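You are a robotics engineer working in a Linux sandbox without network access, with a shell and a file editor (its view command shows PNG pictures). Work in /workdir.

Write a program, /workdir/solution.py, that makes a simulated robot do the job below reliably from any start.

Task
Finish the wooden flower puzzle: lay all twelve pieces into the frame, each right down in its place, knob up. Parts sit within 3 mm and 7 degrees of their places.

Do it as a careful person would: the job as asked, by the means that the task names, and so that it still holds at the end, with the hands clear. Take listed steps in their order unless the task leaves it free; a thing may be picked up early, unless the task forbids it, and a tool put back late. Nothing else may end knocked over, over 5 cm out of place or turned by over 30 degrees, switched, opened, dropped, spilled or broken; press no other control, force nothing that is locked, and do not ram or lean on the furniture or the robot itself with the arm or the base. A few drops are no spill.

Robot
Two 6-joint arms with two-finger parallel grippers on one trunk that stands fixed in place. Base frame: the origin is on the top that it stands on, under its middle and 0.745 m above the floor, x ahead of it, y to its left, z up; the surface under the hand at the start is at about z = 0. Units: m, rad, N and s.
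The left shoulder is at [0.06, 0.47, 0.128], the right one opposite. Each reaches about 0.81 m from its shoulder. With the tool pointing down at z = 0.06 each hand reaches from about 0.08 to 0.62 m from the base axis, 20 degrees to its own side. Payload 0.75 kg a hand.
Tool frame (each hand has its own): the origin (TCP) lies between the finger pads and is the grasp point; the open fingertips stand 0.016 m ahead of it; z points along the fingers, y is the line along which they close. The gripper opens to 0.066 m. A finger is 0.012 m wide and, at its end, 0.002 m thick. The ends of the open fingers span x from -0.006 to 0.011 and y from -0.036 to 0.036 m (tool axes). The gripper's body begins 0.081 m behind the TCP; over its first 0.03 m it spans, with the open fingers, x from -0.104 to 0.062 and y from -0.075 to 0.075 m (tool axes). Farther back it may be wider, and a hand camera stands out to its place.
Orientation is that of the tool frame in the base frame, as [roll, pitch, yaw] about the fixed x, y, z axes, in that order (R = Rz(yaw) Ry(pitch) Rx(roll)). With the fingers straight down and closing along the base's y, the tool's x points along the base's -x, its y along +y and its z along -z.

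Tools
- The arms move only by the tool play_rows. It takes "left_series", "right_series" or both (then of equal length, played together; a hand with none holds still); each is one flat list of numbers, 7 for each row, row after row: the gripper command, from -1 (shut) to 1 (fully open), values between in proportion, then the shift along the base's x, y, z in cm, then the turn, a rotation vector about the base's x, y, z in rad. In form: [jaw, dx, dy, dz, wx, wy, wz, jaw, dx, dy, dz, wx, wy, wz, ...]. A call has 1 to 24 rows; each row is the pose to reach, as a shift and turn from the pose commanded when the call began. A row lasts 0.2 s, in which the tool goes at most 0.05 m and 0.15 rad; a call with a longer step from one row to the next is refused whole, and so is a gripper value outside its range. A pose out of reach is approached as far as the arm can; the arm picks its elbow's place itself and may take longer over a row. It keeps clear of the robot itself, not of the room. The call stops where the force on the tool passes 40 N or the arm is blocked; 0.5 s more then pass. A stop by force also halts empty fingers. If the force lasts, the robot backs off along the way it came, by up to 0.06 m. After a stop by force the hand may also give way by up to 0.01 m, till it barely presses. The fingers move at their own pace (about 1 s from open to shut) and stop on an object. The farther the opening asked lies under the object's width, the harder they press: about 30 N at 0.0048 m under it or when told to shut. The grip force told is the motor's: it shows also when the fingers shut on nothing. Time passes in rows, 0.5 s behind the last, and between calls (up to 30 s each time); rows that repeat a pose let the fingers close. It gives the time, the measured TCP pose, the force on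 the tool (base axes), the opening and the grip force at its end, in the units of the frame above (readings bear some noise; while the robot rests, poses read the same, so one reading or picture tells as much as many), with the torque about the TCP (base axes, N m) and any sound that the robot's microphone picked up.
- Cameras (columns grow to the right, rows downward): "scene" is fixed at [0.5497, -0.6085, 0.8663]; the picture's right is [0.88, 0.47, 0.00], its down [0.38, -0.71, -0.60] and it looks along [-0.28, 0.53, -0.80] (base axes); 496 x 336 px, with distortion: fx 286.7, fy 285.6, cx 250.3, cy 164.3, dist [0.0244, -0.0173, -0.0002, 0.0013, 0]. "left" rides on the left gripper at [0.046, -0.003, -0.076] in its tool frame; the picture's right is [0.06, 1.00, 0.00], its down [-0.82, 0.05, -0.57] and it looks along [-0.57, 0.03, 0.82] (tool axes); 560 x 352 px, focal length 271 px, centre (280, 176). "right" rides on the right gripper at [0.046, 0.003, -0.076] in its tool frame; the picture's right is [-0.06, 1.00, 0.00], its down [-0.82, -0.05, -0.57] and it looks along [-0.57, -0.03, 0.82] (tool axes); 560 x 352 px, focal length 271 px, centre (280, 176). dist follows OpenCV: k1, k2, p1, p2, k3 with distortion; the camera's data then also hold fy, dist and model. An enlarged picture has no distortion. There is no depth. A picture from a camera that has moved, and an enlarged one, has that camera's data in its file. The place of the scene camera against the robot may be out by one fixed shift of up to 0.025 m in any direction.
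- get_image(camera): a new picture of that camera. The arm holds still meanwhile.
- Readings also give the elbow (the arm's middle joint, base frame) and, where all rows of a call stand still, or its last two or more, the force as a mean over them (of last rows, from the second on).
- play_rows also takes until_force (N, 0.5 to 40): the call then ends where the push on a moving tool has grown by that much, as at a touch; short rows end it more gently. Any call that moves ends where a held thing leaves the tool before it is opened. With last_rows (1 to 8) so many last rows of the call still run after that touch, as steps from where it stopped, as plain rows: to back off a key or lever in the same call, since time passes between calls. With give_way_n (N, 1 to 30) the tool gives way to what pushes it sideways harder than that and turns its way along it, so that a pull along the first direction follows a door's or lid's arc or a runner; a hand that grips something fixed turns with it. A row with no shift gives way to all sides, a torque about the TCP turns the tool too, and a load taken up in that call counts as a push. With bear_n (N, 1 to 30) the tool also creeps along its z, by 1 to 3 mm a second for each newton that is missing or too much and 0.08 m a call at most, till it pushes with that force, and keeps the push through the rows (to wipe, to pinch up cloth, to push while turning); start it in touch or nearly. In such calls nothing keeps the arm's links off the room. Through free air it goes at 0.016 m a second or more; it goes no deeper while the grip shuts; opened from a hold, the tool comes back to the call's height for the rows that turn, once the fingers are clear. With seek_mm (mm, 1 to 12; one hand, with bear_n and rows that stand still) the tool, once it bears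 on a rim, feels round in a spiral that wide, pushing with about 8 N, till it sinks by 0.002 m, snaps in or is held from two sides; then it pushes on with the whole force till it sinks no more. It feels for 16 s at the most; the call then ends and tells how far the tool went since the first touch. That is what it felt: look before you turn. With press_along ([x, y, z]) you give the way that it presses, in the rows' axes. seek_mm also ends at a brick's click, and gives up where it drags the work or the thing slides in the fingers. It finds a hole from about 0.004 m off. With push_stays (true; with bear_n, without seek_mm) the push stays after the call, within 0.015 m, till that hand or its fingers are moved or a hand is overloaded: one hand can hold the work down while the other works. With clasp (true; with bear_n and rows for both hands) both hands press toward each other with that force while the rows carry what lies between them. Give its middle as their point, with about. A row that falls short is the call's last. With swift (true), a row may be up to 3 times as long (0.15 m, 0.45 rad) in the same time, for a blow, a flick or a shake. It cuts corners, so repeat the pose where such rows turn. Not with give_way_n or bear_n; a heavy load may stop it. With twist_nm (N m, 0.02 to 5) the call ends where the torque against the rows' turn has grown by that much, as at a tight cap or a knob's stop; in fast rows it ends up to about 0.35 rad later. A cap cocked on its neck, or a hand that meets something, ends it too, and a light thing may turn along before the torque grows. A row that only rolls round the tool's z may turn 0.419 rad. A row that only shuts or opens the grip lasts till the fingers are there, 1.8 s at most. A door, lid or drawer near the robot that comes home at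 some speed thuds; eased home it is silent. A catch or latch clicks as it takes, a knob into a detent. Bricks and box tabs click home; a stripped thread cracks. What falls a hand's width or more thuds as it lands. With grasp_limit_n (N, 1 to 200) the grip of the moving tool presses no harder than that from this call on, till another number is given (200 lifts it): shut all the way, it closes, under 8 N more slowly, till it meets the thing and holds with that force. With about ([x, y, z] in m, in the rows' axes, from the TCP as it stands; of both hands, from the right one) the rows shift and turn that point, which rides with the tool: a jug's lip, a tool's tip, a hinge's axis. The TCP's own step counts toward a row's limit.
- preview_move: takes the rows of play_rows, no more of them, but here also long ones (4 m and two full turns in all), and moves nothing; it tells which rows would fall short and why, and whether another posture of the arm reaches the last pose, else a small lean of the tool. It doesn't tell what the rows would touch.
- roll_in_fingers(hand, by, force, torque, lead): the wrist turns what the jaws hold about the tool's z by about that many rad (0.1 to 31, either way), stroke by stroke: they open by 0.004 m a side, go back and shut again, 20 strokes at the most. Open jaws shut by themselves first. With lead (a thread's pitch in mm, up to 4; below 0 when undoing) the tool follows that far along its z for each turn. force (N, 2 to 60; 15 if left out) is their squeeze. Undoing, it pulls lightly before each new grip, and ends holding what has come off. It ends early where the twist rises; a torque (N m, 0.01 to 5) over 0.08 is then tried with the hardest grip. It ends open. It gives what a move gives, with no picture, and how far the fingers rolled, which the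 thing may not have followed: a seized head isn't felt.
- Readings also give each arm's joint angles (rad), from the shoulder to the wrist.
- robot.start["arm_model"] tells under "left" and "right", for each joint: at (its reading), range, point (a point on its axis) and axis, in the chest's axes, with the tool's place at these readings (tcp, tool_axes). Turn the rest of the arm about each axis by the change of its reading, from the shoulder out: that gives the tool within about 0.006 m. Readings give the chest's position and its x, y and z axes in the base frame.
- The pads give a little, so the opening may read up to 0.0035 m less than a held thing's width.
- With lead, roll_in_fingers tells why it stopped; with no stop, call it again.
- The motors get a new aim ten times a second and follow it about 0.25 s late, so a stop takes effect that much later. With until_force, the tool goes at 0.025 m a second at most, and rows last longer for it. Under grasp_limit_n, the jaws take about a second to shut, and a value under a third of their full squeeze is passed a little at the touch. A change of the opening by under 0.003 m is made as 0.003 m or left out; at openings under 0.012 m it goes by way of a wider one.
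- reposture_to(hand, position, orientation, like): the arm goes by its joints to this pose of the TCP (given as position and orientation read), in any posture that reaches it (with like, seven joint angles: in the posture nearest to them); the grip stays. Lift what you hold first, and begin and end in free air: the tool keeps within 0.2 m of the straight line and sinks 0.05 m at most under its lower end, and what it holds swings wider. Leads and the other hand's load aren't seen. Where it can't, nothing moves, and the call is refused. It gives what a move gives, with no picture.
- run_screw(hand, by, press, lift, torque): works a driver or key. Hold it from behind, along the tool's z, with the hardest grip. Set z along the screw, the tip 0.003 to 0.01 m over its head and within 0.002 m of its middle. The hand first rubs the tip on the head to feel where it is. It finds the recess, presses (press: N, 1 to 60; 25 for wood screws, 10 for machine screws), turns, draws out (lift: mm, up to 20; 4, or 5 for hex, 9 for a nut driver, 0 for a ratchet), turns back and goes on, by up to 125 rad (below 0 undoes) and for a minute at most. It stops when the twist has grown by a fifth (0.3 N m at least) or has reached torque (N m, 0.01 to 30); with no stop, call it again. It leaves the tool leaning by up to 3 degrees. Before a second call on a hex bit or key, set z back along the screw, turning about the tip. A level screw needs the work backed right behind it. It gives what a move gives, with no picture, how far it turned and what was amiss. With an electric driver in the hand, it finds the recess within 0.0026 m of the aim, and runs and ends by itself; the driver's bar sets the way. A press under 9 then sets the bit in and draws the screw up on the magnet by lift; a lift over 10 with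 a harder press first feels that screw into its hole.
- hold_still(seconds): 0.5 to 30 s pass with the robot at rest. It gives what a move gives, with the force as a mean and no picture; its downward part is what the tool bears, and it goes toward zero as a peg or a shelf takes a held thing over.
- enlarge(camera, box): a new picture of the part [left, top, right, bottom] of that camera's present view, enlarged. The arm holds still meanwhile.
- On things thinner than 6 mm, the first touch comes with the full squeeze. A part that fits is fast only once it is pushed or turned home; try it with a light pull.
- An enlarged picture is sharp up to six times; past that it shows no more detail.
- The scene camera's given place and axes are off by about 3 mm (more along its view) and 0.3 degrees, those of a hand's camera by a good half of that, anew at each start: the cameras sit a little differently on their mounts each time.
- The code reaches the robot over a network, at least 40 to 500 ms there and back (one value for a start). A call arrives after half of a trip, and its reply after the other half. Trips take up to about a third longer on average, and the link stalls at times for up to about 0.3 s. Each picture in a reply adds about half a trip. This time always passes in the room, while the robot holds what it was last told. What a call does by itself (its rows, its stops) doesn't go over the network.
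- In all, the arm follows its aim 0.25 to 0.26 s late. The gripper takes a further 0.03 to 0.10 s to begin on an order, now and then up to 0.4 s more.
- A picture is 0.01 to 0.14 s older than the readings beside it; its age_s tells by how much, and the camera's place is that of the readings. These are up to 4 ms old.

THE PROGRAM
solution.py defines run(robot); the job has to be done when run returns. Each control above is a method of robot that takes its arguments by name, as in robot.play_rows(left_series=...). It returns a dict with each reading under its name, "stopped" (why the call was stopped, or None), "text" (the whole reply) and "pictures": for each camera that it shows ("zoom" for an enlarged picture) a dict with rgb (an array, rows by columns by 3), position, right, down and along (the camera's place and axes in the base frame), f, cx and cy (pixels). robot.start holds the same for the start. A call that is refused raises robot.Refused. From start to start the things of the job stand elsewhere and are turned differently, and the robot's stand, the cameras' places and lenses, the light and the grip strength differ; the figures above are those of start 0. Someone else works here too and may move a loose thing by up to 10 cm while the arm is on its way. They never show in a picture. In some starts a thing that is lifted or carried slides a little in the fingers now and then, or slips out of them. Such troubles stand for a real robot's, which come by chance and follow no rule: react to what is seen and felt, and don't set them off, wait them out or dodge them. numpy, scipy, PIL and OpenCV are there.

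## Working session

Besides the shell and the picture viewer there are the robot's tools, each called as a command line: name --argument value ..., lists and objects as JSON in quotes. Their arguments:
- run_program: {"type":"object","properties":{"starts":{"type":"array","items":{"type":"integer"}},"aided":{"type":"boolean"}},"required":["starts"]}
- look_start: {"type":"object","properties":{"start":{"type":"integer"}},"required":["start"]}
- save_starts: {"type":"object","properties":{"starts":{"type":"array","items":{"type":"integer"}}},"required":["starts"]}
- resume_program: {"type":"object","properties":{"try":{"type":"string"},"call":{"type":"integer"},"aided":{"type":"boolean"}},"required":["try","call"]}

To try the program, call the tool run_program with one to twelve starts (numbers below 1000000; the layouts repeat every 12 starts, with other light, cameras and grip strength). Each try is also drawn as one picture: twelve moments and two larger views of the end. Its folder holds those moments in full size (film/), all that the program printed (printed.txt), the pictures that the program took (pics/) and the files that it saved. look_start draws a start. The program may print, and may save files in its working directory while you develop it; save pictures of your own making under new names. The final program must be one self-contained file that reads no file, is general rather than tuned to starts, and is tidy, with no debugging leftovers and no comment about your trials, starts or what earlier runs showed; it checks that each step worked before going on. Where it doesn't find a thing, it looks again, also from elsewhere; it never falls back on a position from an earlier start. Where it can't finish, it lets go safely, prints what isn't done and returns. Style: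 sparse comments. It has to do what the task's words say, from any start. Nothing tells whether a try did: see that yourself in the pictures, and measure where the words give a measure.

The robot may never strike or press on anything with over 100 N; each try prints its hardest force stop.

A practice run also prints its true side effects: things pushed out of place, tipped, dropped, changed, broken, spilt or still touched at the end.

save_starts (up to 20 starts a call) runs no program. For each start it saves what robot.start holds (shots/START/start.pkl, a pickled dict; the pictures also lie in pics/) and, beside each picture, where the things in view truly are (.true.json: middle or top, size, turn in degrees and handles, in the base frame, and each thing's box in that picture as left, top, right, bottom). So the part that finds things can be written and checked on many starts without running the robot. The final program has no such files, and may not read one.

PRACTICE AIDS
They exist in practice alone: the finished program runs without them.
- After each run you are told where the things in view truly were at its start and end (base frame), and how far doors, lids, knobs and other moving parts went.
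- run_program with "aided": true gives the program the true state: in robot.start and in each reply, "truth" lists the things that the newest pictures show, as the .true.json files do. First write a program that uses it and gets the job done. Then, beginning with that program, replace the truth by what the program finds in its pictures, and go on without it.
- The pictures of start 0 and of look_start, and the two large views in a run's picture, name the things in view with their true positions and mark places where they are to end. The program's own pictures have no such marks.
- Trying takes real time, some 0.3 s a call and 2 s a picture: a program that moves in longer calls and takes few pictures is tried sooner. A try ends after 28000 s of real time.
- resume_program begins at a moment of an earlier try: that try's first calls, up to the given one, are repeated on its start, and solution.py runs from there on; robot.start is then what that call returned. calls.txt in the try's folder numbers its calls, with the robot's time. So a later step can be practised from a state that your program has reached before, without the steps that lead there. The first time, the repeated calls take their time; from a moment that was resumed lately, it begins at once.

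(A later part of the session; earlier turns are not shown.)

```bash
cd /workdir; cat src/d_pieces.py src/e_arm.py
```

```text
# ---------------------------------------------------------------- finding the pieces


@cache
def face_edges(kind, sunk, held=False):
    """The print on a piece. Round a sunk piece, the gap widens the dark line."""
    paint = PAINT[kind.paint]
    points, normals = walk(kind.line, 1.5 + kind.radius / 60, margin=0.6)
    half = LINE_WIDTH / 2 * normals
    outer = points + half + 0.3 * sunk * normals
    parts = [Edges(lift(points - half), lift(outer), normals, paint, LINE, AROUND, plain=sunk or held, weight=1 - sunk / 2)]
    parts += [stroke(*walk(mark, 3, False), LINE_WIDTH, paint, LINE) for mark in kind.marks]
    for dot in kind.dots:
        normals = unit(np.array([dot, outward(dot)]))
        parts.append(stroke(np.array([dot, dot]), normals, 2.2, paint, LINE))
    return Edges.join(parts)


def behind_knob(points, eye, margin=0.7):
    """Which points the knob hides from the eye, in the piece's axes."""
    rays = eye - points
    top = np.clip((KNOB_HEIGHT - points[:, 2]) / np.maximum(rays[:, 2], 1), 0, 1)
    s = np.clip(-(points[:, :2] * rays[:, :2]).sum(1) / np.maximum((rays[:, :2] ** 2).sum(1), 1e-9), 0, top)
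    return np.linalg.norm(points[:, :2] + s[:, None] * rays[:, :2], axis=1) < KNOB_RADIUS + margin


def knob_edges(kind, eye, beyond):
    """The silhouette of the knob's head against the paint, and against the colour beyond the piece."""
    away, round_top = np.degrees(np.arctan2(-eye[1], -eye[0])), np.linspace(-90, 90, 13)
    far, near = polar(1.0, away + round_top), polar(1.0, away + np.linspace(105, 255, 6))
    steep = np.arctan2(np.hypot(*eye[:2]), eye[2]) * np.cos(np.radians(round_top))[:, None]
    top = np.c_[far * (KNOB_RADIUS - KNOB_ROUNDING * (1 - np.cos(steep))), KNOB_HEIGHT - KNOB_ROUNDING * (1 - np.sin(steep))]
    sides = np.array([(*far[k] * KNOB_RADIUS, z) for k in (0, -1) for z in (10, 13, 16)])
    points, normals = np.r_[top, lift(near * KNOB_RADIUS, KNOB_NECK), sides], np.r_[far, near, unit(sides[:, :2])]
    tangents = np.r_[lift(-outward(normals[:-len(sides)])), np.tile((0, 0, 1), (len(sides), 1))]
    behind = eye + (points - eye) * eye[2] / np.maximum(eye[2] - points[:, 2:], 1)
    ground = np.where(depth_in(kind.line, behind)[:, None] > 0, PAINT[kind.paint], beyond)
    return Edges(points, points, normals, KNOB, ground, ground, tangent=tangents)


@cache
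def piece_edges(kind, sunk=False, knob=True, held=False):
    face = face_edges(kind, sunk, held)
    beyond = (PINK + CREAM) / 2 if sunk and kind is not MIDDLE else PAINT[kind.paint]

    def model(eye):
        visible = face.only(~behind_knob(face.first, eye))
        return Edges.join([visible, knob_edges(kind, eye, beyond)]) if knob else visible
    return model


TINT = {'green': np.array([-1.0, 1.3, -0.3]), 'yellow': np.array([0.2, 0.6, -0.8]), 'orange': np.array([1.0, -0.3, -0.7]),
        'brown': np.array([1.0, -1.0, -0.3])}


def scan(view, kind, point, reach):
    """Level poses near a point at which the kind's printed lines fit the picture, best first."""
    reach, half = int(reach), int(reach + kind.radius + 3)
    x, y = np.meshgrid(*[np.arange(-half, half + 1.0)] * 2)
    X = apply(inv(view.camera), point + np.stack([x, y, 0 * x], -1))
    where = view.pixels(X)
    patch = sample(view.blurred(max(0.3, round(0.6 * view.f / X[half, half, 2], 1))), where)
    free = cv2.erode(sample(view.free, where, True), np.ones((3, 3), 'u1'))
    light, tint = patch[..., :2].mean(2), cv2.GaussianBlur(patch @ TINT[kind.paint].astype('f4'), (0, 0), 1.0)
    xx, xy, yy = (cv2.Sobel(light, -1, *order) / 4 for order in ((2, 0), (1, 1), (0, 2)))
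    dx, dy = (cv2.Sobel(tint, -1, *order) / 8 for order in ((1, 0), (0, 1)))
    c, s = polar(1.0, np.arange(16) * 22.5).T[..., None, None].astype('f4')
    ridge = np.tanh(np.maximum(c * c * xx + 2 * c * s * xy + s * s * yy, 0) / 0.15)
    border = np.tanh(np.maximum(-c * dx - s * dy, 0) / 0.06)
    windows = sliding_window_view(np.r_[0.5 * (ridge + border), ridge] * free, (2 * reach + 1,) * 2, (1, 2))
    parts = [walk(kind.line, kind.radius / 12)] + [walk(mark, kind.radius / 12, False) for mark in kind.marks]
    points, normals = (np.concatenate(p) for p in zip(*parts))
    layer, facing = 16 * (np.arange(len(points)) >= len(parts[0][0])), np.arctan2(normals[:, 1], normals[:, 0])
    found = []
    for yaw in np.arange(0, 2 * np.pi / kind.symmetry, 1.8 / kind.radius):
        u, v = np.rint(put(flat(0, 0, yaw), points)).astype(int).T + half - reach
        scores = windows[layer + np.rint((facing + yaw) * 8 / np.pi).astype(int) % 16, v, u].mean(0)
        row, column = np.unravel_index(scores.argmax(), scores.shape)
        found.append((scores.max(), flat(point[0] + column - reach, point[1] + row - reach, yaw, point[2])))
    return sorted(found, key=lambda item: -item[0])


def fit_piece(view, kind, guess, sunk, reach=3.0, spread=(6, 6, 4, 0.2, 0.2, 0.2)):
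    """Fits the face, then the knob too, from several tilts. The reach is in mm."""
    scale, whole = view.f / apply(inv(view.camera), guess[:3, 3])[2], piece_edges(kind, sunk)
    face = fit([view], piece_edges(kind, sunk, knob=False), guess, narrowing(reach * scale), spread)
    best = fit([view], whole, face.T, narrowing(2 * scale), spread, prior=guess)
    for tip in polar(0.28, np.arange(0, 360, 60)):
        if 0.2 < best.score < 0.55:
            start = levelled(face.T, face.T[2, 3]) @ pose(turn=(*tip, 0))
            best = best_of([best, fit([view], whole, start, narrowing(reach * scale), spread)])
    return best


def fit_in_recess(view, kind, guess):
    """Fits a piece that may lie flat in its recess or lean on the rim."""
    scale, whole = view.f / apply(inv(view.camera), guess[:3, 3])[2], piece_edges(kind, True)
    leaning = [guess @ pose((0, 0, 2.5), (*tip, 0)) for tip in polar(0.14, np.arange(0, 360, 60))]
    reach, sigma, spread = 5 * scale, max(0.8, round(0.3 * scale, 1)), (6, 6, 4, 0.2, 0.2, 0.2)
    fits = [fit([view], whole, T, narrowing(2 * scale), spread) for T in slide(view, whole, [raised(guess, 5)] + leaning, reach, sigma)[:3]]
    for T in slide(view, whole, [guess], reach, sigma):
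        lying = fit([view], whole, levelled(T, guess[2, 3]), narrowing(2 * scale), (2, 2, 0.02, 1e-3, 1e-3, 0.05))
        fits.append(fit([view], whole, lying.T, narrowing(scale), spread))
    return best_of(fits)


def fit_in_fingers(view, kind, guess, tool):
    """Fits a held piece; if it isn't near the guess, also where it may have slipped to."""
    face, scale, spread = piece_edges(kind, knob=False, held=True), view.f / 105, (3, 3, 3, 0.06, 0.06, 0.1)
    grip = pose((0, 0, GRIP_HEIGHT))
    fits = [fit([view], face, guess, narrowing(3 * scale), spread)]
    for drops, tips, turn, reach in (((-2, 0, 2), (0,), 0.04, 3), ((-9, -6, -3, 0, 3), (-0.15, 0, 0.15), 0.25, 5)):
        guesses = [guess @ grip @ pose((0, 0, drop), tip * guess[:3, :3].T @ tool[:3, 1] + (0, 0, yaw)) @ inv(grip)
                   for drop, tip, yaw in product(drops, tips, np.linspace(-turn, turn, 3 if reach < 4 else 9))]
        starts = slide(view, face, guesses, reach * scale, round(reach * scale / 14, 1))[:reach]
        fits += [fit([view], face, T, narrowing(reach * scale / 3), spread, T if reach > 4 else guess) for T in starts]
        best = best_of(f for f in fits if np.all(np.abs(apply(inv(tool) @ f.T, (0, 0, GRIP_HEIGHT)) - PAD) < (7, 3.5, 13)))
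        if best.score > 0.42:
            break
    return best


def search_piece(view, kind, point, sunk, reach=14.0, tries=3):
    """The best fit of a kind at any turn, with its knob near a point."""
    found, starts = scan(view, kind, point, reach), []
    for score, T in found:
        apart = all(abs(wrap(yaw_of(T) - yaw_of(S), 2 * np.pi / kind.symmetry)) * kind.radius > 7 for S in starts)
        if apart and score > max(0.12, 0.8 * found[0][0]) and len(starts) < tries:
            starts.append(T)
    return best_of(fit_piece(view, kind, T, sunk) for T in starts)


def paint_spots(view):
    """Where patches of the pieces' paints, of about their size, lie on the table."""
    r, g, b = cv2.split(view.blurred(1.0))
    around = cv2.medianBlur(np.ascontiguousarray(view.rgb[..., 1]), 41)
    masks = {'green': (g - r > 0.07) & (g - b > 0.15),
             'yellow': (g - b - 1.2 * (r - g) > 0.32) & (g - r < 0.05),
             'orange': (r - g > 0.15) & (r - b > 0.62) & (g - b < 3.2 * (r - g)),
             'brown': (r - g > 0.19) & (g - b > 0.1) & (r - b < 0.85) & (g < np.log(around + 20.0) - 0.12)}
    for paint, mask in masks.items():
        mask = cv2.morphologyEx(mask * view.free, cv2.MORPH_OPEN, np.ones((3, 3), 'u1'))
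        mask = cv2.morphologyEx(mask, cv2.MORPH_CLOSE, np.ones((7, 7), 'u1'))
        for contour in cv2.findContours(mask, cv2.RETR_EXTERNAL, cv2.CHAIN_APPROX_NONE)[0]:
            ground = view.on_plane(contour[:, 0], BOARD_HEIGHT + THICKNESS)
            shape = cv2.moments(ground[:, :2].astype('f4'))
            if 200 < shape['m00'] < 4500:
                yield paint, np.array([shape['m10'] / shape['m00'], shape['m01'] / shape['m00'], ground[0, 2]])


# ---------------------------------------------------------------- the arms

JOINTS = [0, 1, 3, 4, 5, 6]
FRICTION = np.array([4, 13, 9, 3, 4.5, 3.5]) * 1e-3
OPEN = 66.0
DOWN = pose(turn=(0, np.pi, 0))


def hand_pose(point, yaw, lean=0.0):
    """The tool pointing down at a point; its camera looks along yaw, and a lean tips the fingers that way too."""
    return pose(point, (0, 0, yaw)) @ pose(turn=(0, -lean, 0)) @ DOWN


def camera_pose(picture):
    T = np.eye(4)
    T[:3, :3] = Rotation.from_matrix(np.array([picture[k] for k in ('right', 'down', 'along')]).T).as_matrix()
    T[:3, 3] = 1000 * np.array(picture['position'])
    return T


def angle_about(axis, u, v):
    return np.arctan2(axis @ np.cross(u, v), u @ v - (u @ axis) * (v @ axis))


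class Arm:
    """Poses are true ones: the joints stand `offset` from their readings, and the readings trail the command by
    `sag` plus friction."""

    def __init__(self, robot, side):
        self.robot, self.side = robot, side
        self.sign = 1 if side == 'left' else -1
        model = robot.start['arm_model'][side]
        chest = pose(1000 * np.array(robot.start['chest position']))
        self.at, self.limits = np.array(model['at'])[JOINTS], np.array(model['range'])[JOINTS]
        self.points = apply(chest, 1000 * np.array(model['point'])[JOINTS])
        self.axes = unit(np.array(model['axis'])[JOINTS])
        self.home = chest @ pose(1000 * np.array(model['tcp']), Rotation.from_matrix(np.array(model['tool_axes']).T).as_rotvec())
        self.offset, self.sag = np.zeros(6), np.zeros(6)
        self.read(robot.start)
        self.command, self.jaw = self.q.copy(), OPEN
        self.first_picture = robot.start['pictures'][side]
        self.read_mount = inv(self.fk(self.q)) @ camera_pose(self.first_picture)
        self.mount, self.sightings = self.read_mount, []

    def fk(self, q, jacobian=False):
        T, axes, points = np.eye(4), [], []
        for axis, point, angle in zip(self.axes, self.points, q - self.at):
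            axes.append(T[:3, :3] @ axis)
            points.append(T[:3, :3] @ point + T[:3, 3])
            link = pose(turn=axis * angle)
            link[:3, 3] = point - link[:3, :3] @ point
            T = T @ link
        T = T @ self.home
        return (T, np.r_[np.cross(axes, T[:3, 3] - np.array(points)).T, np.transpose(axes)]) if jacobian else T

    def polish(self, T, q, rounds=2):
        for _ in range(rounds):
            now, J = self.fk(q, True)
            q = q + np.linalg.solve(J, difference(T, now))
        return q

    def ik(self, T):
        """Joint angles with the elbow up and the wrist bent down, or None."""
        shoulder, elbow, wrist = self.points[[1, 2, 4]]
        axes, G = self.axes, T @ inv(self.home)
        target = apply(G, wrist) - shoulder
        upper, fore = elbow - shoulder, wrist - elbow
        cosine = (target @ target - upper @ upper - fore @ fore) / (2 * np.linalg.norm(upper) * np.linalg.norm(fore))
        if abs(cosine) > 0.995:
            return None
        d = np.zeros(6)
        d[2] = np.arccos(cosine) - angle_about(axes[2], upper, fore)
        d[0] = angle_about(axes[0], wrist - shoulder, target)
        R = pose(turn=axes[0] * d[0])[:3, :3]
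        bend = pose(turn=axes[2] * d[2])[:3, :3]
        d[1] = angle_about(axes[1], upper + bend @ fore, R.T @ target)
        rest = (R @ pose(turn=axes[1] * d[1])[:3, :3] @ bend).T @ G[:3, :3]
        d[3] = angle_about(axes[3], axes[5], rest @ axes[5])
        rest = pose(turn=-axes[3] * d[3])[:3, :3] @ rest
        d[4] = angle_about(axes[4], axes[5], rest @ axes[5])
        rest = pose(turn=-axes[4] * d[4])[:3, :3] @ rest
        d[5] = angle_about(axes[5], axes[4], rest @ axes[4])
        return self.polish(T, wrap(self.at + d), 1)

    def joints_for(self, T, margin=0.03):
        """The readings at which the tool is truly at T, or None if that is out of reach."""
        q = self.ik(T)
        if q is None:
            return None
        q = q - self.offset
        q[5] = wrap(q[5])
        within = np.all((q > self.limits[:, 0] + margin) & (q < self.limits[:, 1] - margin))
        return q if within and 0.4 + margin < q[2] < 2.75 and abs(q[3]) < 1.3 and q[4] > 0.3 else None

    def read(self, reply):
        T = pose(1000 * np.array(reply[self.side + '_position']),
                 Rotation.from_euler('xyz', reply[self.side + '_orientation']).as_rotvec())
        self.q = self.polish(T, np.array(reply[self.side + '_joint angles'])[JOINTS])
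        self.opening = 1000 * reply[self.side + '_gripper_width']
        self.upward_force = reply[self.side + '_wrist_force'][2]

    @property
    def tool(self):
        return self.fk(self.q + self.offset)

    def bearing(self, T):
        x, y = T[:2, 3] - self.points[1, :2]
        return np.arctan2(y, x)

    def play(self, commands):
        """Plays joint commands as rows."""
        for first in range(0, len(commands), 20):
            rows, start = [], self.fk(self.command)
            for q in commands[first:first + 20]:
                step = difference(self.fk(q), start)
                rows += [2 * self.jaw / OPEN - 1, *(step[:3] / 10), *step[3:]]
            try:
                reply = self.robot.play_rows(**{self.side + '_series': [float(v) for v in rows]})
            except self.robot.Refused as refusal:
                raise Setback(f'a move was refused: {refusal}')
            self.read(reply)
            self.command = np.array(q)
            if reply['stopped'] or 'out of reach' in reply['text']:
                self.command = self.q + self.sag
                raise Setback(f'a move was cut short: {reply["stopped"] or "out of reach"}')

    def drive(self, path):
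        """Follows a path of readings, leading each moving joint by its friction."""
        before, commands = self.q, []
        for a, b in zip([before] + path, path):
            heading = np.sign(b - a) * (np.abs(b - a) > 1e-3)
            commands.append(b + self.sag + heading * FRICTION)
        self.play(self.bridged(commands))
        lag = self.command - self.q
        moved = (np.abs(self.q - before) > 0.004) & (heading != 0)
        self.sag = np.where(moved, 0.3 * self.sag + 0.7 * (lag - heading * FRICTION), self.sag)
        self.sag = np.clip(self.sag, lag - 1.3 * FRICTION, lag + 1.3 * FRICTION)

    def bridged(self, commands):
        out, last = [], self.command
        for q in commands:
            step = difference(self.fk(q), self.fk(last))
            count = int(max(np.linalg.norm(step[:3]) / 46, np.linalg.norm(step[3:]) / 0.14)) + 1
            out += [last + (q - last) * k / count for k in range(1, count + 1)]
            last = q
        return out

    def line(self, start, end, pace=35.0):
        """Readings along a straight line of the tool, which turns as the joints do."""
        A, B = self.fk(start), self.fk(end)
        turning = sum(np.linalg.norm(rotvec(self.fk(start + (end - start) * (k + 0.25)) @ inv(self.fk(start + (end - start) * k))))
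                      for k in np.arange(0, 1, 0.25))
        count = int(max(np.linalg.norm(B[:3, 3] - A[:3, 3]) / pace, turning / 0.13)) + 1
        path = []
        for k in np.arange(1, count + 1) / count:
            q = start + (end - start) * k
            T = self.fk(q)
            T[:3, 3] = A[:3, 3] + (B[:3, 3] - A[:3, 3]) * k
            straight = self.polish(T, q, 3)
            path.append(straight if np.abs(straight - q).max() < 0.8 and 0.35 < straight[2] < 2.8 else q)
        return path

    def move(self, *poses, pace=35.0):
        path = [self.q]
        for T in poses:
            q = self.joints_for(T, 0.0)
            if q is None:
                raise Setback('a pose is out of reach')
            path += self.line(path[-1], q, pace)
        self.drive(path[1:] + path[-1:])

    def rise(self, height):
        for share in (1.0, 0.6, 0.3):
            if self.joints_for(raised(self.tool, share * height), 0.0) is not None:
                return self.move(raised(self.tool, share * height), pace=12)

    def settle(self, T, within):
        """Corrects the pose by the readings."""
        for _ in range(4):
            error, q = difference(T, self.tool), self.joints_for(T, 0.0)
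            if q is not None and (np.linalg.norm(error[:3]) > within or np.linalg.norm(error[3:]) > 0.015 * within):
                self.drive(self.line(self.q, q))

    def nudge(self, shift, turn=(0, 0, 0)):
        """Adds a small shift and turn to the command."""
        self.play(self.bridged([self.command + np.linalg.solve(self.fk(self.command, True)[1], np.r_[shift, turn])]))

    def swivel(self, shifts):
        """Takes the tool through small shifts in x, y and yaw, by the wrist alone."""
        wrist = self.fk(self.command, True)[1][[0, 1, 5], 3:]
        self.play(self.bridged([self.command + np.r_[0, 0, 0, np.linalg.solve(wrist, shift)] for shift in shifts]))

    def grip(self, opening):
        self.jaw = opening
        self.play([self.command])

    @property
    def holds_knob(self):
        return self.jaw == 0 and 7 < self.opening < 15

    def look(self, box=None):
        reply = self.robot.get_image(camera=self.side) if box is None else self.robot.enlarge(camera=self.side, box=box)
        picture = reply['pictures'][self.side if box is None else 'zoom']
        self.q = self.polish(camera_pose(picture) @ inv(self.read_mount), self.q)
        return View(picture, self.tool @ self.mount, self.mount, self.opening)

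    def sight(self):
        """The camera's whole field from here, without a picture."""
        return View(self.first_picture, self.tool @ self.mount, self.mount, self.opening)


def calibrate(arms, frame):
    """Fits joint offsets, camera mounts and the frame's place to the arms' sightings of it.
    Returns that place and the largest misfit."""
    def misfit(x):
        where, errors = flat(*x[24:], FRAME_HEIGHT), []
        for arm, own in zip(arms, x[:24].reshape(2, 12)):
            to_tool = inv(arm.read_mount @ pose(own[6:9], own[9:]))
            errors += [difference(where @ camera @ to_tool, arm.fk(q + own[:6])) for q, camera in arm.sightings]
        return np.r_[(np.array(errors) / [0.4, 0.4, 0.4, 0.002, 0.002, 0.002]).ravel(), (x - start) / spread]

    start = np.r_[np.zeros(24), frame[:2, 3], yaw_of(frame)]
    spread = np.r_[[0.03, 0.01, 0.01, 0.06, 0.04, 0.08, 1.5, 1.5, 1.5, 0.003, 0.003, 0.003] * 2, 50, 50, 0.3]
    solved = least_squares(misfit, start, x_scale=spread, loss='soft_l1')
    for arm, own in zip(arms, solved.x[:24].reshape(2, 12)):
        arm.offset, arm.mount = own[:6], arm.read_mount @ pose(own[6:9], own[9:])
    return flat(*solved.x[24:], FRAME_HEIGHT), 0.4 * np.abs(solved.fun[:-len(start)]).max()
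```

```bash
cd /workdir; cat src/f_scene.py src/g_plan.py
```

```text
# ---------------------------------------------------------------- what lies where


class Piece:
    """A loose piece; trust says how well it was seen."""

    def __init__(self, kind, T, trust):
        self.kind, self.T, self.trust = kind, T, trust


class Slot:
    """A place in the frame. `filled` is the pose, in frame axes, of the piece seated in it."""

    def __init__(self, kind, place):
        self.kind, self.place, self.filled, self.checked, self.tried = kind, place, None, False, []

    def misfit(self, T):
        """How far a piece at T, in frame axes, is from lying right down in this place. Under 1 it does."""
        off = inv(self.place) @ T
        turned, heights = wrap(yaw_of(off), 2 * np.pi / self.kind.symmetry), apply(off, lift(self.kind.outline))[:, 2]
        return max(np.hypot(*off[:2, 3]) / 2.4, abs(turned) / 0.09, np.abs(heights).max() / 2.2)


def knob_points(margin=0.0):
    ring = polar(KNOB_RADIUS + margin, np.arange(0, 360, 45))
    return np.r_[lift(ring), lift(ring, KNOB_HEIGHT)]


def body_points(kind, margin=0.0):
    outline = shrunk(kind.outline, -margin)
    return np.r_[lift(outline), lift(outline, -THICKNESS)]


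def border(kind, T, step=2.0):
    """Points along the outline of a piece at T."""
    return put(T, np.r_[kind.outline, walk(kind.outline, step)[0]])


def trust_in(kind, found):
    """A fit's score, less for a piece that shows only in part."""
    whole = len(piece_edges(kind)(np.array([0, 0, 300.0])).first)
    return found.score * min(1.0, 0.15 + found.count / whole)


def identify(view, paint, point, sunk, reach=0.0):
    """The kind of that paint that fits best near a point, and its fit."""
    fits = [(kind, search_piece(view, kind, point, sunk, max(reach, 0.6 * kind.radius), 2)) for kind in KINDS if kind.paint == paint]
    return max(fits, key=lambda item: trust_in(*item))


def box_round(view, points):
    """A box for enlarge that takes in these points, at most sixfold."""
    pixels = np.clip(view.pixels(apply(inv(view.camera), points)), 0, (560, 352))
    low, high = pixels.min(0), pixels.max(0)
    half = np.array([280, 176]) * np.clip(((high - low) / (560, 352)).max(), 1 / 6, 1)
    middle = np.clip((low + high) / 2, half, (560, 352) - half)
    return [int(v) for v in np.r_[middle - half, middle + half].round()]


def box_round_piece(view, kind, T):
    return box_round(view, apply(T, np.r_[body_points(kind, 5), knob_points()]))


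class Scene:
    def __init__(self):
        self.frame, self.loose, self.dismissed = None, [], []
        self.slots = [Slot(kind, place) for kind in KINDS for place in kind.places]

    def filled(self):
        return [slot for slot in self.slots if slot.filled is not None]

    def unchecked(self):
        return [slot for slot in self.filled() if not slot.checked]

    def empty(self, kind=None):
        return [slot for slot in self.slots if slot.filled is None and kind in (None, slot.kind)]

    def neighbours(self, slot):
        flower = (PETAL, MIDDLE)
        return [other for other in self.filled()
                if other is not slot and slot.kind in flower and other.kind in flower and distance(other.place, slot.place) < 40]

    def doubt_neighbours(self, T):
        for slot in self.filled():
            slot.checked &= distance(self.frame @ slot.filled, T) > 45

    def over_frame(self, T):
        return depth_in(FRAME_OUTLINE, apply(inv(self.frame), [T[:3, 3]]))[0] > 0

    def on_frame(self):
        return [piece for piece in self.loose if self.over_frame(piece.T)]

    def move_frame(self, T):
        for piece in self.on_frame():
            piece.T = T @ inv(self.frame) @ piece.T
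        self.frame = T

    def edges(self):
        """The frame's edges that still show, and the lines on the pieces in it."""
        keep = np.ones(len(FRAME_EDGES.first), bool)
        for slot in self.filled():
            keep &= depth_in(put(slot.filled, slot.kind.outline), FRAME_EDGES.first) < -2.5
        return Edges.join([FRAME_EDGES.only(keep)] + [face_edges(s.kind, True).moved(s.filled) for s in self.filled()])

    def masked(self, view, frame, held=None, but=None):
        """The view without the knobs in the frame, the loose pieces on it and the held one."""
        free, to_camera = view.free.copy(), inv(view.camera)
        for slot in self.filled():
            if slot is not but:
                view.hide(free, apply(to_camera @ frame @ slot.filled, knob_points(1)), 0)
        for piece in self.on_frame() + [held] * (held is not None):
            for points in (body_points(piece.kind, 1), knob_points(1)):
                view.hide(free, apply(to_camera @ piece.T, points), 0)
        return view.but(free=free)

    def track(self, views, held=None):
        """Updates the frame's pose, as these views from one spot have it. False if it isn't near where it was."""
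        view, edges, guesses = views[0], self.edges(), [self.frame]
        if len(views) == 1:
            farther = refit_frame(self.masked(view, self.frame, held), edges, self.frame, 44).T
            guesses += [] if farther is None else [levelled(farther, FRAME_HEIGHT)]
        stages, spread = narrowing(3 * view.f / (view.camera[2, 3] - FRAME_HEIGHT)), (3, 3, 2, 0.006, 0.006, 0.01)
        found = best_of(fit([self.masked(v, T, held) for v in views], edges, T, stages, spread, levelled(T, FRAME_HEIGHT))
                        for T in guesses)
        note('track', len(views), round(found.score, 2), found.count, difference(found.T, self.frame) * K)
        if found.count < 40 or found.score < 0.3 + 4 / found.count:
            return False
        self.move_frame(found.T)
        return True

    def is_seated(self, kind, T):
        """Whether a sighting is that of a piece in a filled slot."""
        return any(distance(self.frame @ s.filled, T) < (5 if s.kind is kind else 8) for s in self.filled())

    def record(self, kind, T, trust):
        """Adds a sighting of a loose piece, in place of weaker ones at that spot."""
        if self.is_seated(kind, T):
            return
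        trust *= 0.7 ** sum(distance(other, T) < 30 for other in self.dismissed)
        rivals = [p for p in self.loose if distance(p.T, T) < (40 if p.kind is kind is STALK else 22)]
        if trust > 0.3 and all(p.trust < trust for p in rivals):
            self.loose = [p for p in self.loose if p not in rivals] + [Piece(kind, T, trust)]

    def spot_pieces(self, view):
        for paint, point in paint_spots(view):
            if not (-50 < point[0] < 700 and abs(point[1]) < 750 and np.linalg.norm(point - view.camera[:3, 3]) < 520):
                continue
            sunk = self.over_frame(pose(point))
            if sunk:
                point = view.on_plane(view.pixels(apply(inv(view.camera), point)), FRAME_HEIGHT + 4)[0]
            if all(distance(pose(point), self.frame @ s.filled) > 0.5 * s.kind.radius for s in self.filled()):
                kind, found = identify(view, paint, point, sunk)
                if found.T is not None:
                    self.record(kind, found.T, trust_in(kind, found))

    def leads(self, kind):
        """The best sightings of a kind, as many as there are places left for it."""
        return sorted((p for p in self.loose if p.kind is kind), key=lambda p: -p.trust)[:len(self.empty(kind))]

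    def aim(self, slot):
        """The pose over a slot with the most room all round, and that room."""
        points = border(slot.kind, np.eye(4))
        recess = RECESSES[min(KINDS.index(slot.kind), len(RECESSES) - 1)]
        others = [put(other.filled, other.kind.outline) for other in self.neighbours(slot)]

        def shifted(x):
            return slot.place @ flat(x[0], x[1], x[2] / slot.kind.radius)

        def room(x):
            at = put(shifted(x), points)
            return min([depth_in(recess, at).min()] + [-depth_in(other, at).max() for other in others])

        best = minimize(lambda x: 0.15 * np.linalg.norm(x * (1, 1, 2)) - min(room(x), 1.1), np.zeros(3), method='Nelder-Mead',
                        options={'initial_simplex': np.r_[np.zeros((1, 3)), -0.5 * np.eye(3)], 'xatol': 0.03, 'fatol': 0.01})
        return shifted(best.x), room(best.x)

    def intruder(self, slot):
        """The neighbour that reaches farthest into a slot."""
        return max(self.neighbours(slot), key=lambda s: depth_in(put(s.filled, s.kind.outline), border(slot.kind, slot.place)).max())

    def covering(self, piece, slot):
        """Another loose piece that lies over a slot."""
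        outline = put(self.frame @ slot.place, slot.kind.outline)
        others = [p for kind in KINDS for p in self.leads(kind) if p is not piece and p.trust > 0.45]
        return next((p for p in others if depth_in(outline, border(p.kind, p.T)).max() > 0.3), None)

    def seat(self, slot, T):
        slot.filled, slot.checked = levelled(T, slot.place[2, 3]), True
        outline = put(self.frame @ T, slot.kind.outline)
        self.loose = [p for p in self.loose if p.trust == 1 or depth_in(outline, [p.T[:2, 3]])[0] < 0]

    def unseat(self, slot):
        T, slot.filled, slot.checked = self.frame @ slot.filled, None, False
        self.loose.append(Piece(slot.kind, T, 1.0))

    def obstacles(self, but=None):
        """Knobs and the frame's rim, as points (x, y, z, radius)."""
        knobs = [p.T for p in self.loose if p is not but and p.trust > 0.45] + [self.frame @ s.filled for s in self.filled()]
        rim = apply(self.frame, lift(walk(FRAME_OUTLINE, 8)[0]))
        return np.array([(*apply(T, (0, 0, KNOB_HEIGHT)), KNOB_RADIUS) for T in knobs] + [(*p, 0) for p in rim])


# ---------------------------------------------------------------- choosing arms and grasps

PICK_OPENING, RELEASE_OPENING, TRAVEL_HEIGHT = 36.0, 24.0, 95.0
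TURNS, LEANS = np.array([(turn, lean) for turn in np.radians(np.arange(0, 360, 15))
                         for lean in (0, 0.12, -0.12, 0.24, -0.24, 0.36, -0.36)]).T
GRASPS = [hand_pose((0, 0, GRIP_HEIGHT), turn, lean) @ pose(-PAD) for turn, lean in zip(TURNS, LEANS)]
HAND_BODY = np.array([(x, y, -95) for x in (-104, -20, 80) for y in (-75, 0, 75)], float)
HANDOVER, FORBIDDEN = 1.2, 50.0


def aloft(T):
    return raised(T, TRAVEL_HEIGHT - T[2, 3])


def nearness(arm, T):
    """How far the hand comes into the room kept round the arm's foot and the post at the origin."""
    foot = 212 - np.linalg.norm(apply(T, (0, 0, -60)) - arm.points[1] * (1, 1, 0))
    return max(0, foot, 0.3 * (70 - np.linalg.norm(apply(T, HAND_BODY)[:, :2], axis=1).min()))


def strain(arm, T):
    """A cost for working at a tool pose that grows toward the arm's limits."""
    cost = 2 * tilt_of(T @ DOWN) ** 2 + 0.1 * nearness(arm, T)
    for S in (aloft(T), T):
        q = arm.joints_for(S, 0.05)
        if q is None:
            return FORBIDDEN
        room = np.minimum(q - arm.limits[:, 0], arm.limits[:, 1] - q)
        cost += 4 * max(0, 0.9 - q[2]) ** 2 + 20 * (np.maximum(0.2 - room, 0) ** 2).sum()
    return cost


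def crowding(T, opening, obstacles):
    """How deep obstacles come into the room that the fingers need."""
    x, y, z = apply(inv(T), obstacles[:, :3]).T
    up, radius = 18.5 - z, obstacles[:, 3]
    depth = np.minimum(9 + 0.2 * up + radius - np.abs(x - PAD[0]), opening / 2 + 5 + 0.55 * up + radius - np.abs(y))
    return np.minimum(depth, up).max(initial=0)


def grasp_costs(arm, T, opening, obstacles, grasps=GRASPS):
    """The cost of each grasp of a piece that lies at T."""
    if np.linalg.norm(T[:2, 3] - arm.points[1, :2]) > 720:
        return np.full(len(grasps), FORBIDDEN)
    return np.array([strain(arm, T @ G) + 0.3 * crowding(T @ G, opening, obstacles) for G in grasps])


class Planner:
    """Weighs the ways of getting pieces into slots, as things lie now."""

    def __init__(self, arms, scene):
        self.arms, self.scene, self.known = arms, scene, {}

    def picking(self, arm, piece):
        if (arm, piece) not in self.known:
            self.known[arm, piece] = grasp_costs(arm, piece.T, PICK_OPENING, self.scene.obstacles(piece))
        return self.known[arm, piece]

    def placing(self, arm, slot):
        if (arm, slot) not in self.known:
            T, obstacles = self.scene.frame @ slot.place, self.scene.obstacles()
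            obstacles = obstacles[np.hypot(*(obstacles[:, :2] - T[:2, 3]).T) > 18]
            costs = np.maximum(*(grasp_costs(arm, S, RELEASE_OPENING, obstacles) for S in (T, T @ slot.kind.entry)))
            in_sight = np.array([apply(slot.place @ G, (35, 0, 0)) for G in GRASPS])
            costs += 0.006 * np.maximum(0, 45 - depth_in(FRAME_OUTLINE, in_sight))
            costs += 0.4 * np.cos(TURNS) ** 2 * (slot.kind is STALK)
            costs += 0.25 * np.sin(yaw_of(T) + TURNS - arm.bearing(T)) ** 2
            for failed_arm, turn in slot.tried:
                costs += (failed_arm is arm) * (0.1 + 0.4 * np.exp(-(wrap(TURNS - turn) / 0.4) ** 2))
            self.known[arm, slot] = costs
        return self.known[arm, slot]

    def direct(self, arm, piece, slot):
        """The cost of each grasp with which one arm does it all, and the turn in the slot that goes with it."""
        step = len(GRASPS) // slot.kind.symmetry
        placing = np.array([np.roll(self.placing(arm, slot), -k * step) for k in range(slot.kind.symmetry)])
        return self.picking(arm, piece) + placing.min(0), placing.argmin(0) * 2 * np.pi / slot.kind.symmetry

    def route(self, piece, slot):
        """The cost, the arm that picks, and the arm that goes on after a stop on the way, if there is one."""
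        routes = [(self.direct(arm, piece, slot)[0].min(), arm, None) for arm in self.arms]
        routes += [(self.picking(first, piece).min() + self.placing(second, slot).min() + HANDOVER, first, second)
                   for first in self.arms for second in self.arms]
        return min(routes, key=lambda route: route[0])

    def pairs(self, kind):
        """Pairs the sighted pieces of a kind with its empty slots, most pressing first."""
        scene = self.scene
        pieces, slots = scene.leads(kind), scene.empty(kind)
        costs = np.array([[self.route(p, s)[0] - (distance(p.T, scene.frame @ s.place) < 15) for s in slots] for p in pieces])
        rows, columns = linear_sum_assignment(costs.reshape(len(pieces), len(slots)))

        def order(pair):
            piece, slot = pair
            hardness = min(self.placing(arm, slot).min() for arm in self.arms)
            return not scene.over_frame(piece.T), len(scene.neighbours(slot)) != 1, -hardness
        return sorted(((pieces[r], slots[c]) for r, c in zip(rows, columns) if costs[r, c] < FORBIDDEN - 2), key=order)

    def rest_spots(self, piece):
        """Level poses for a piece on free, solid parts of the frame's face, or else on the table beside it."""
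        scene, kind = self.scene, piece.kind
        taken = [put(scene.frame @ s.place, s.kind.outline) for s in scene.slots if s.filled is not None or s.kind is not kind or s.tried]
        taken += [put(p.T, p.kind.outline) for p in scene.loose if p is not piece]
        world = np.stack(np.meshgrid(np.arange(110, 520, 12.0), np.arange(-156, 157, 12.0)), -1).reshape(-1, 2)
        local = put(inv(scene.frame), world)
        inside = depth_in(FRAME_OUTLINE, local)
        solid = (inside > 16) & np.all([depth_in(recess, local) < -16 for recess in RECESSES], 0)
        beside = (inside < -kind.radius - 8) & (np.abs(world[:, 1]) < 100)
        far = np.max([np.linalg.norm(world - arm.points[1, :2], axis=1) for arm in self.arms], 0) + 30 * beside
        for k in [k for k in np.argsort(far) if solid[k] or beside[k]][:40]:
            poses = [flat(*world[k], yaw, THICKNESS + FRAME_HEIGHT * solid[k]) for yaw in np.radians(np.arange(0, 360, 30))]
            yield [T for T in poses if all(depth_in(outline, border(kind, T, 8)).max() < -4 for outline in taken)]

    def stopover(self, piece, slot, first, second):
        """The cost, the first arm's grasp and the pose of the best rest on the way."""
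        picking, placing = self.picking(first, piece), self.placing(second, slot)
        ins, outs = np.argsort(picking)[:24], np.argsort(placing)[:12]
        obstacles, best, count = self.scene.obstacles(piece), (FORBIDDEN, None, None), 0
        for poses in self.rest_spots(piece):
            for T in poses:
                down = picking[ins] + grasp_costs(first, T, RELEASE_OPENING, obstacles, [GRASPS[k] for k in ins])
                on = placing[outs] + grasp_costs(second, T, PICK_OPENING, obstacles, [GRASPS[k] for k in outs])
                best = min(best, (down.min() + on.min(), ins[down.argmin()], T), key=lambda option: option[0])
                count += 1
            if count > 40 and best[1] is not None:
                break
        return best
```

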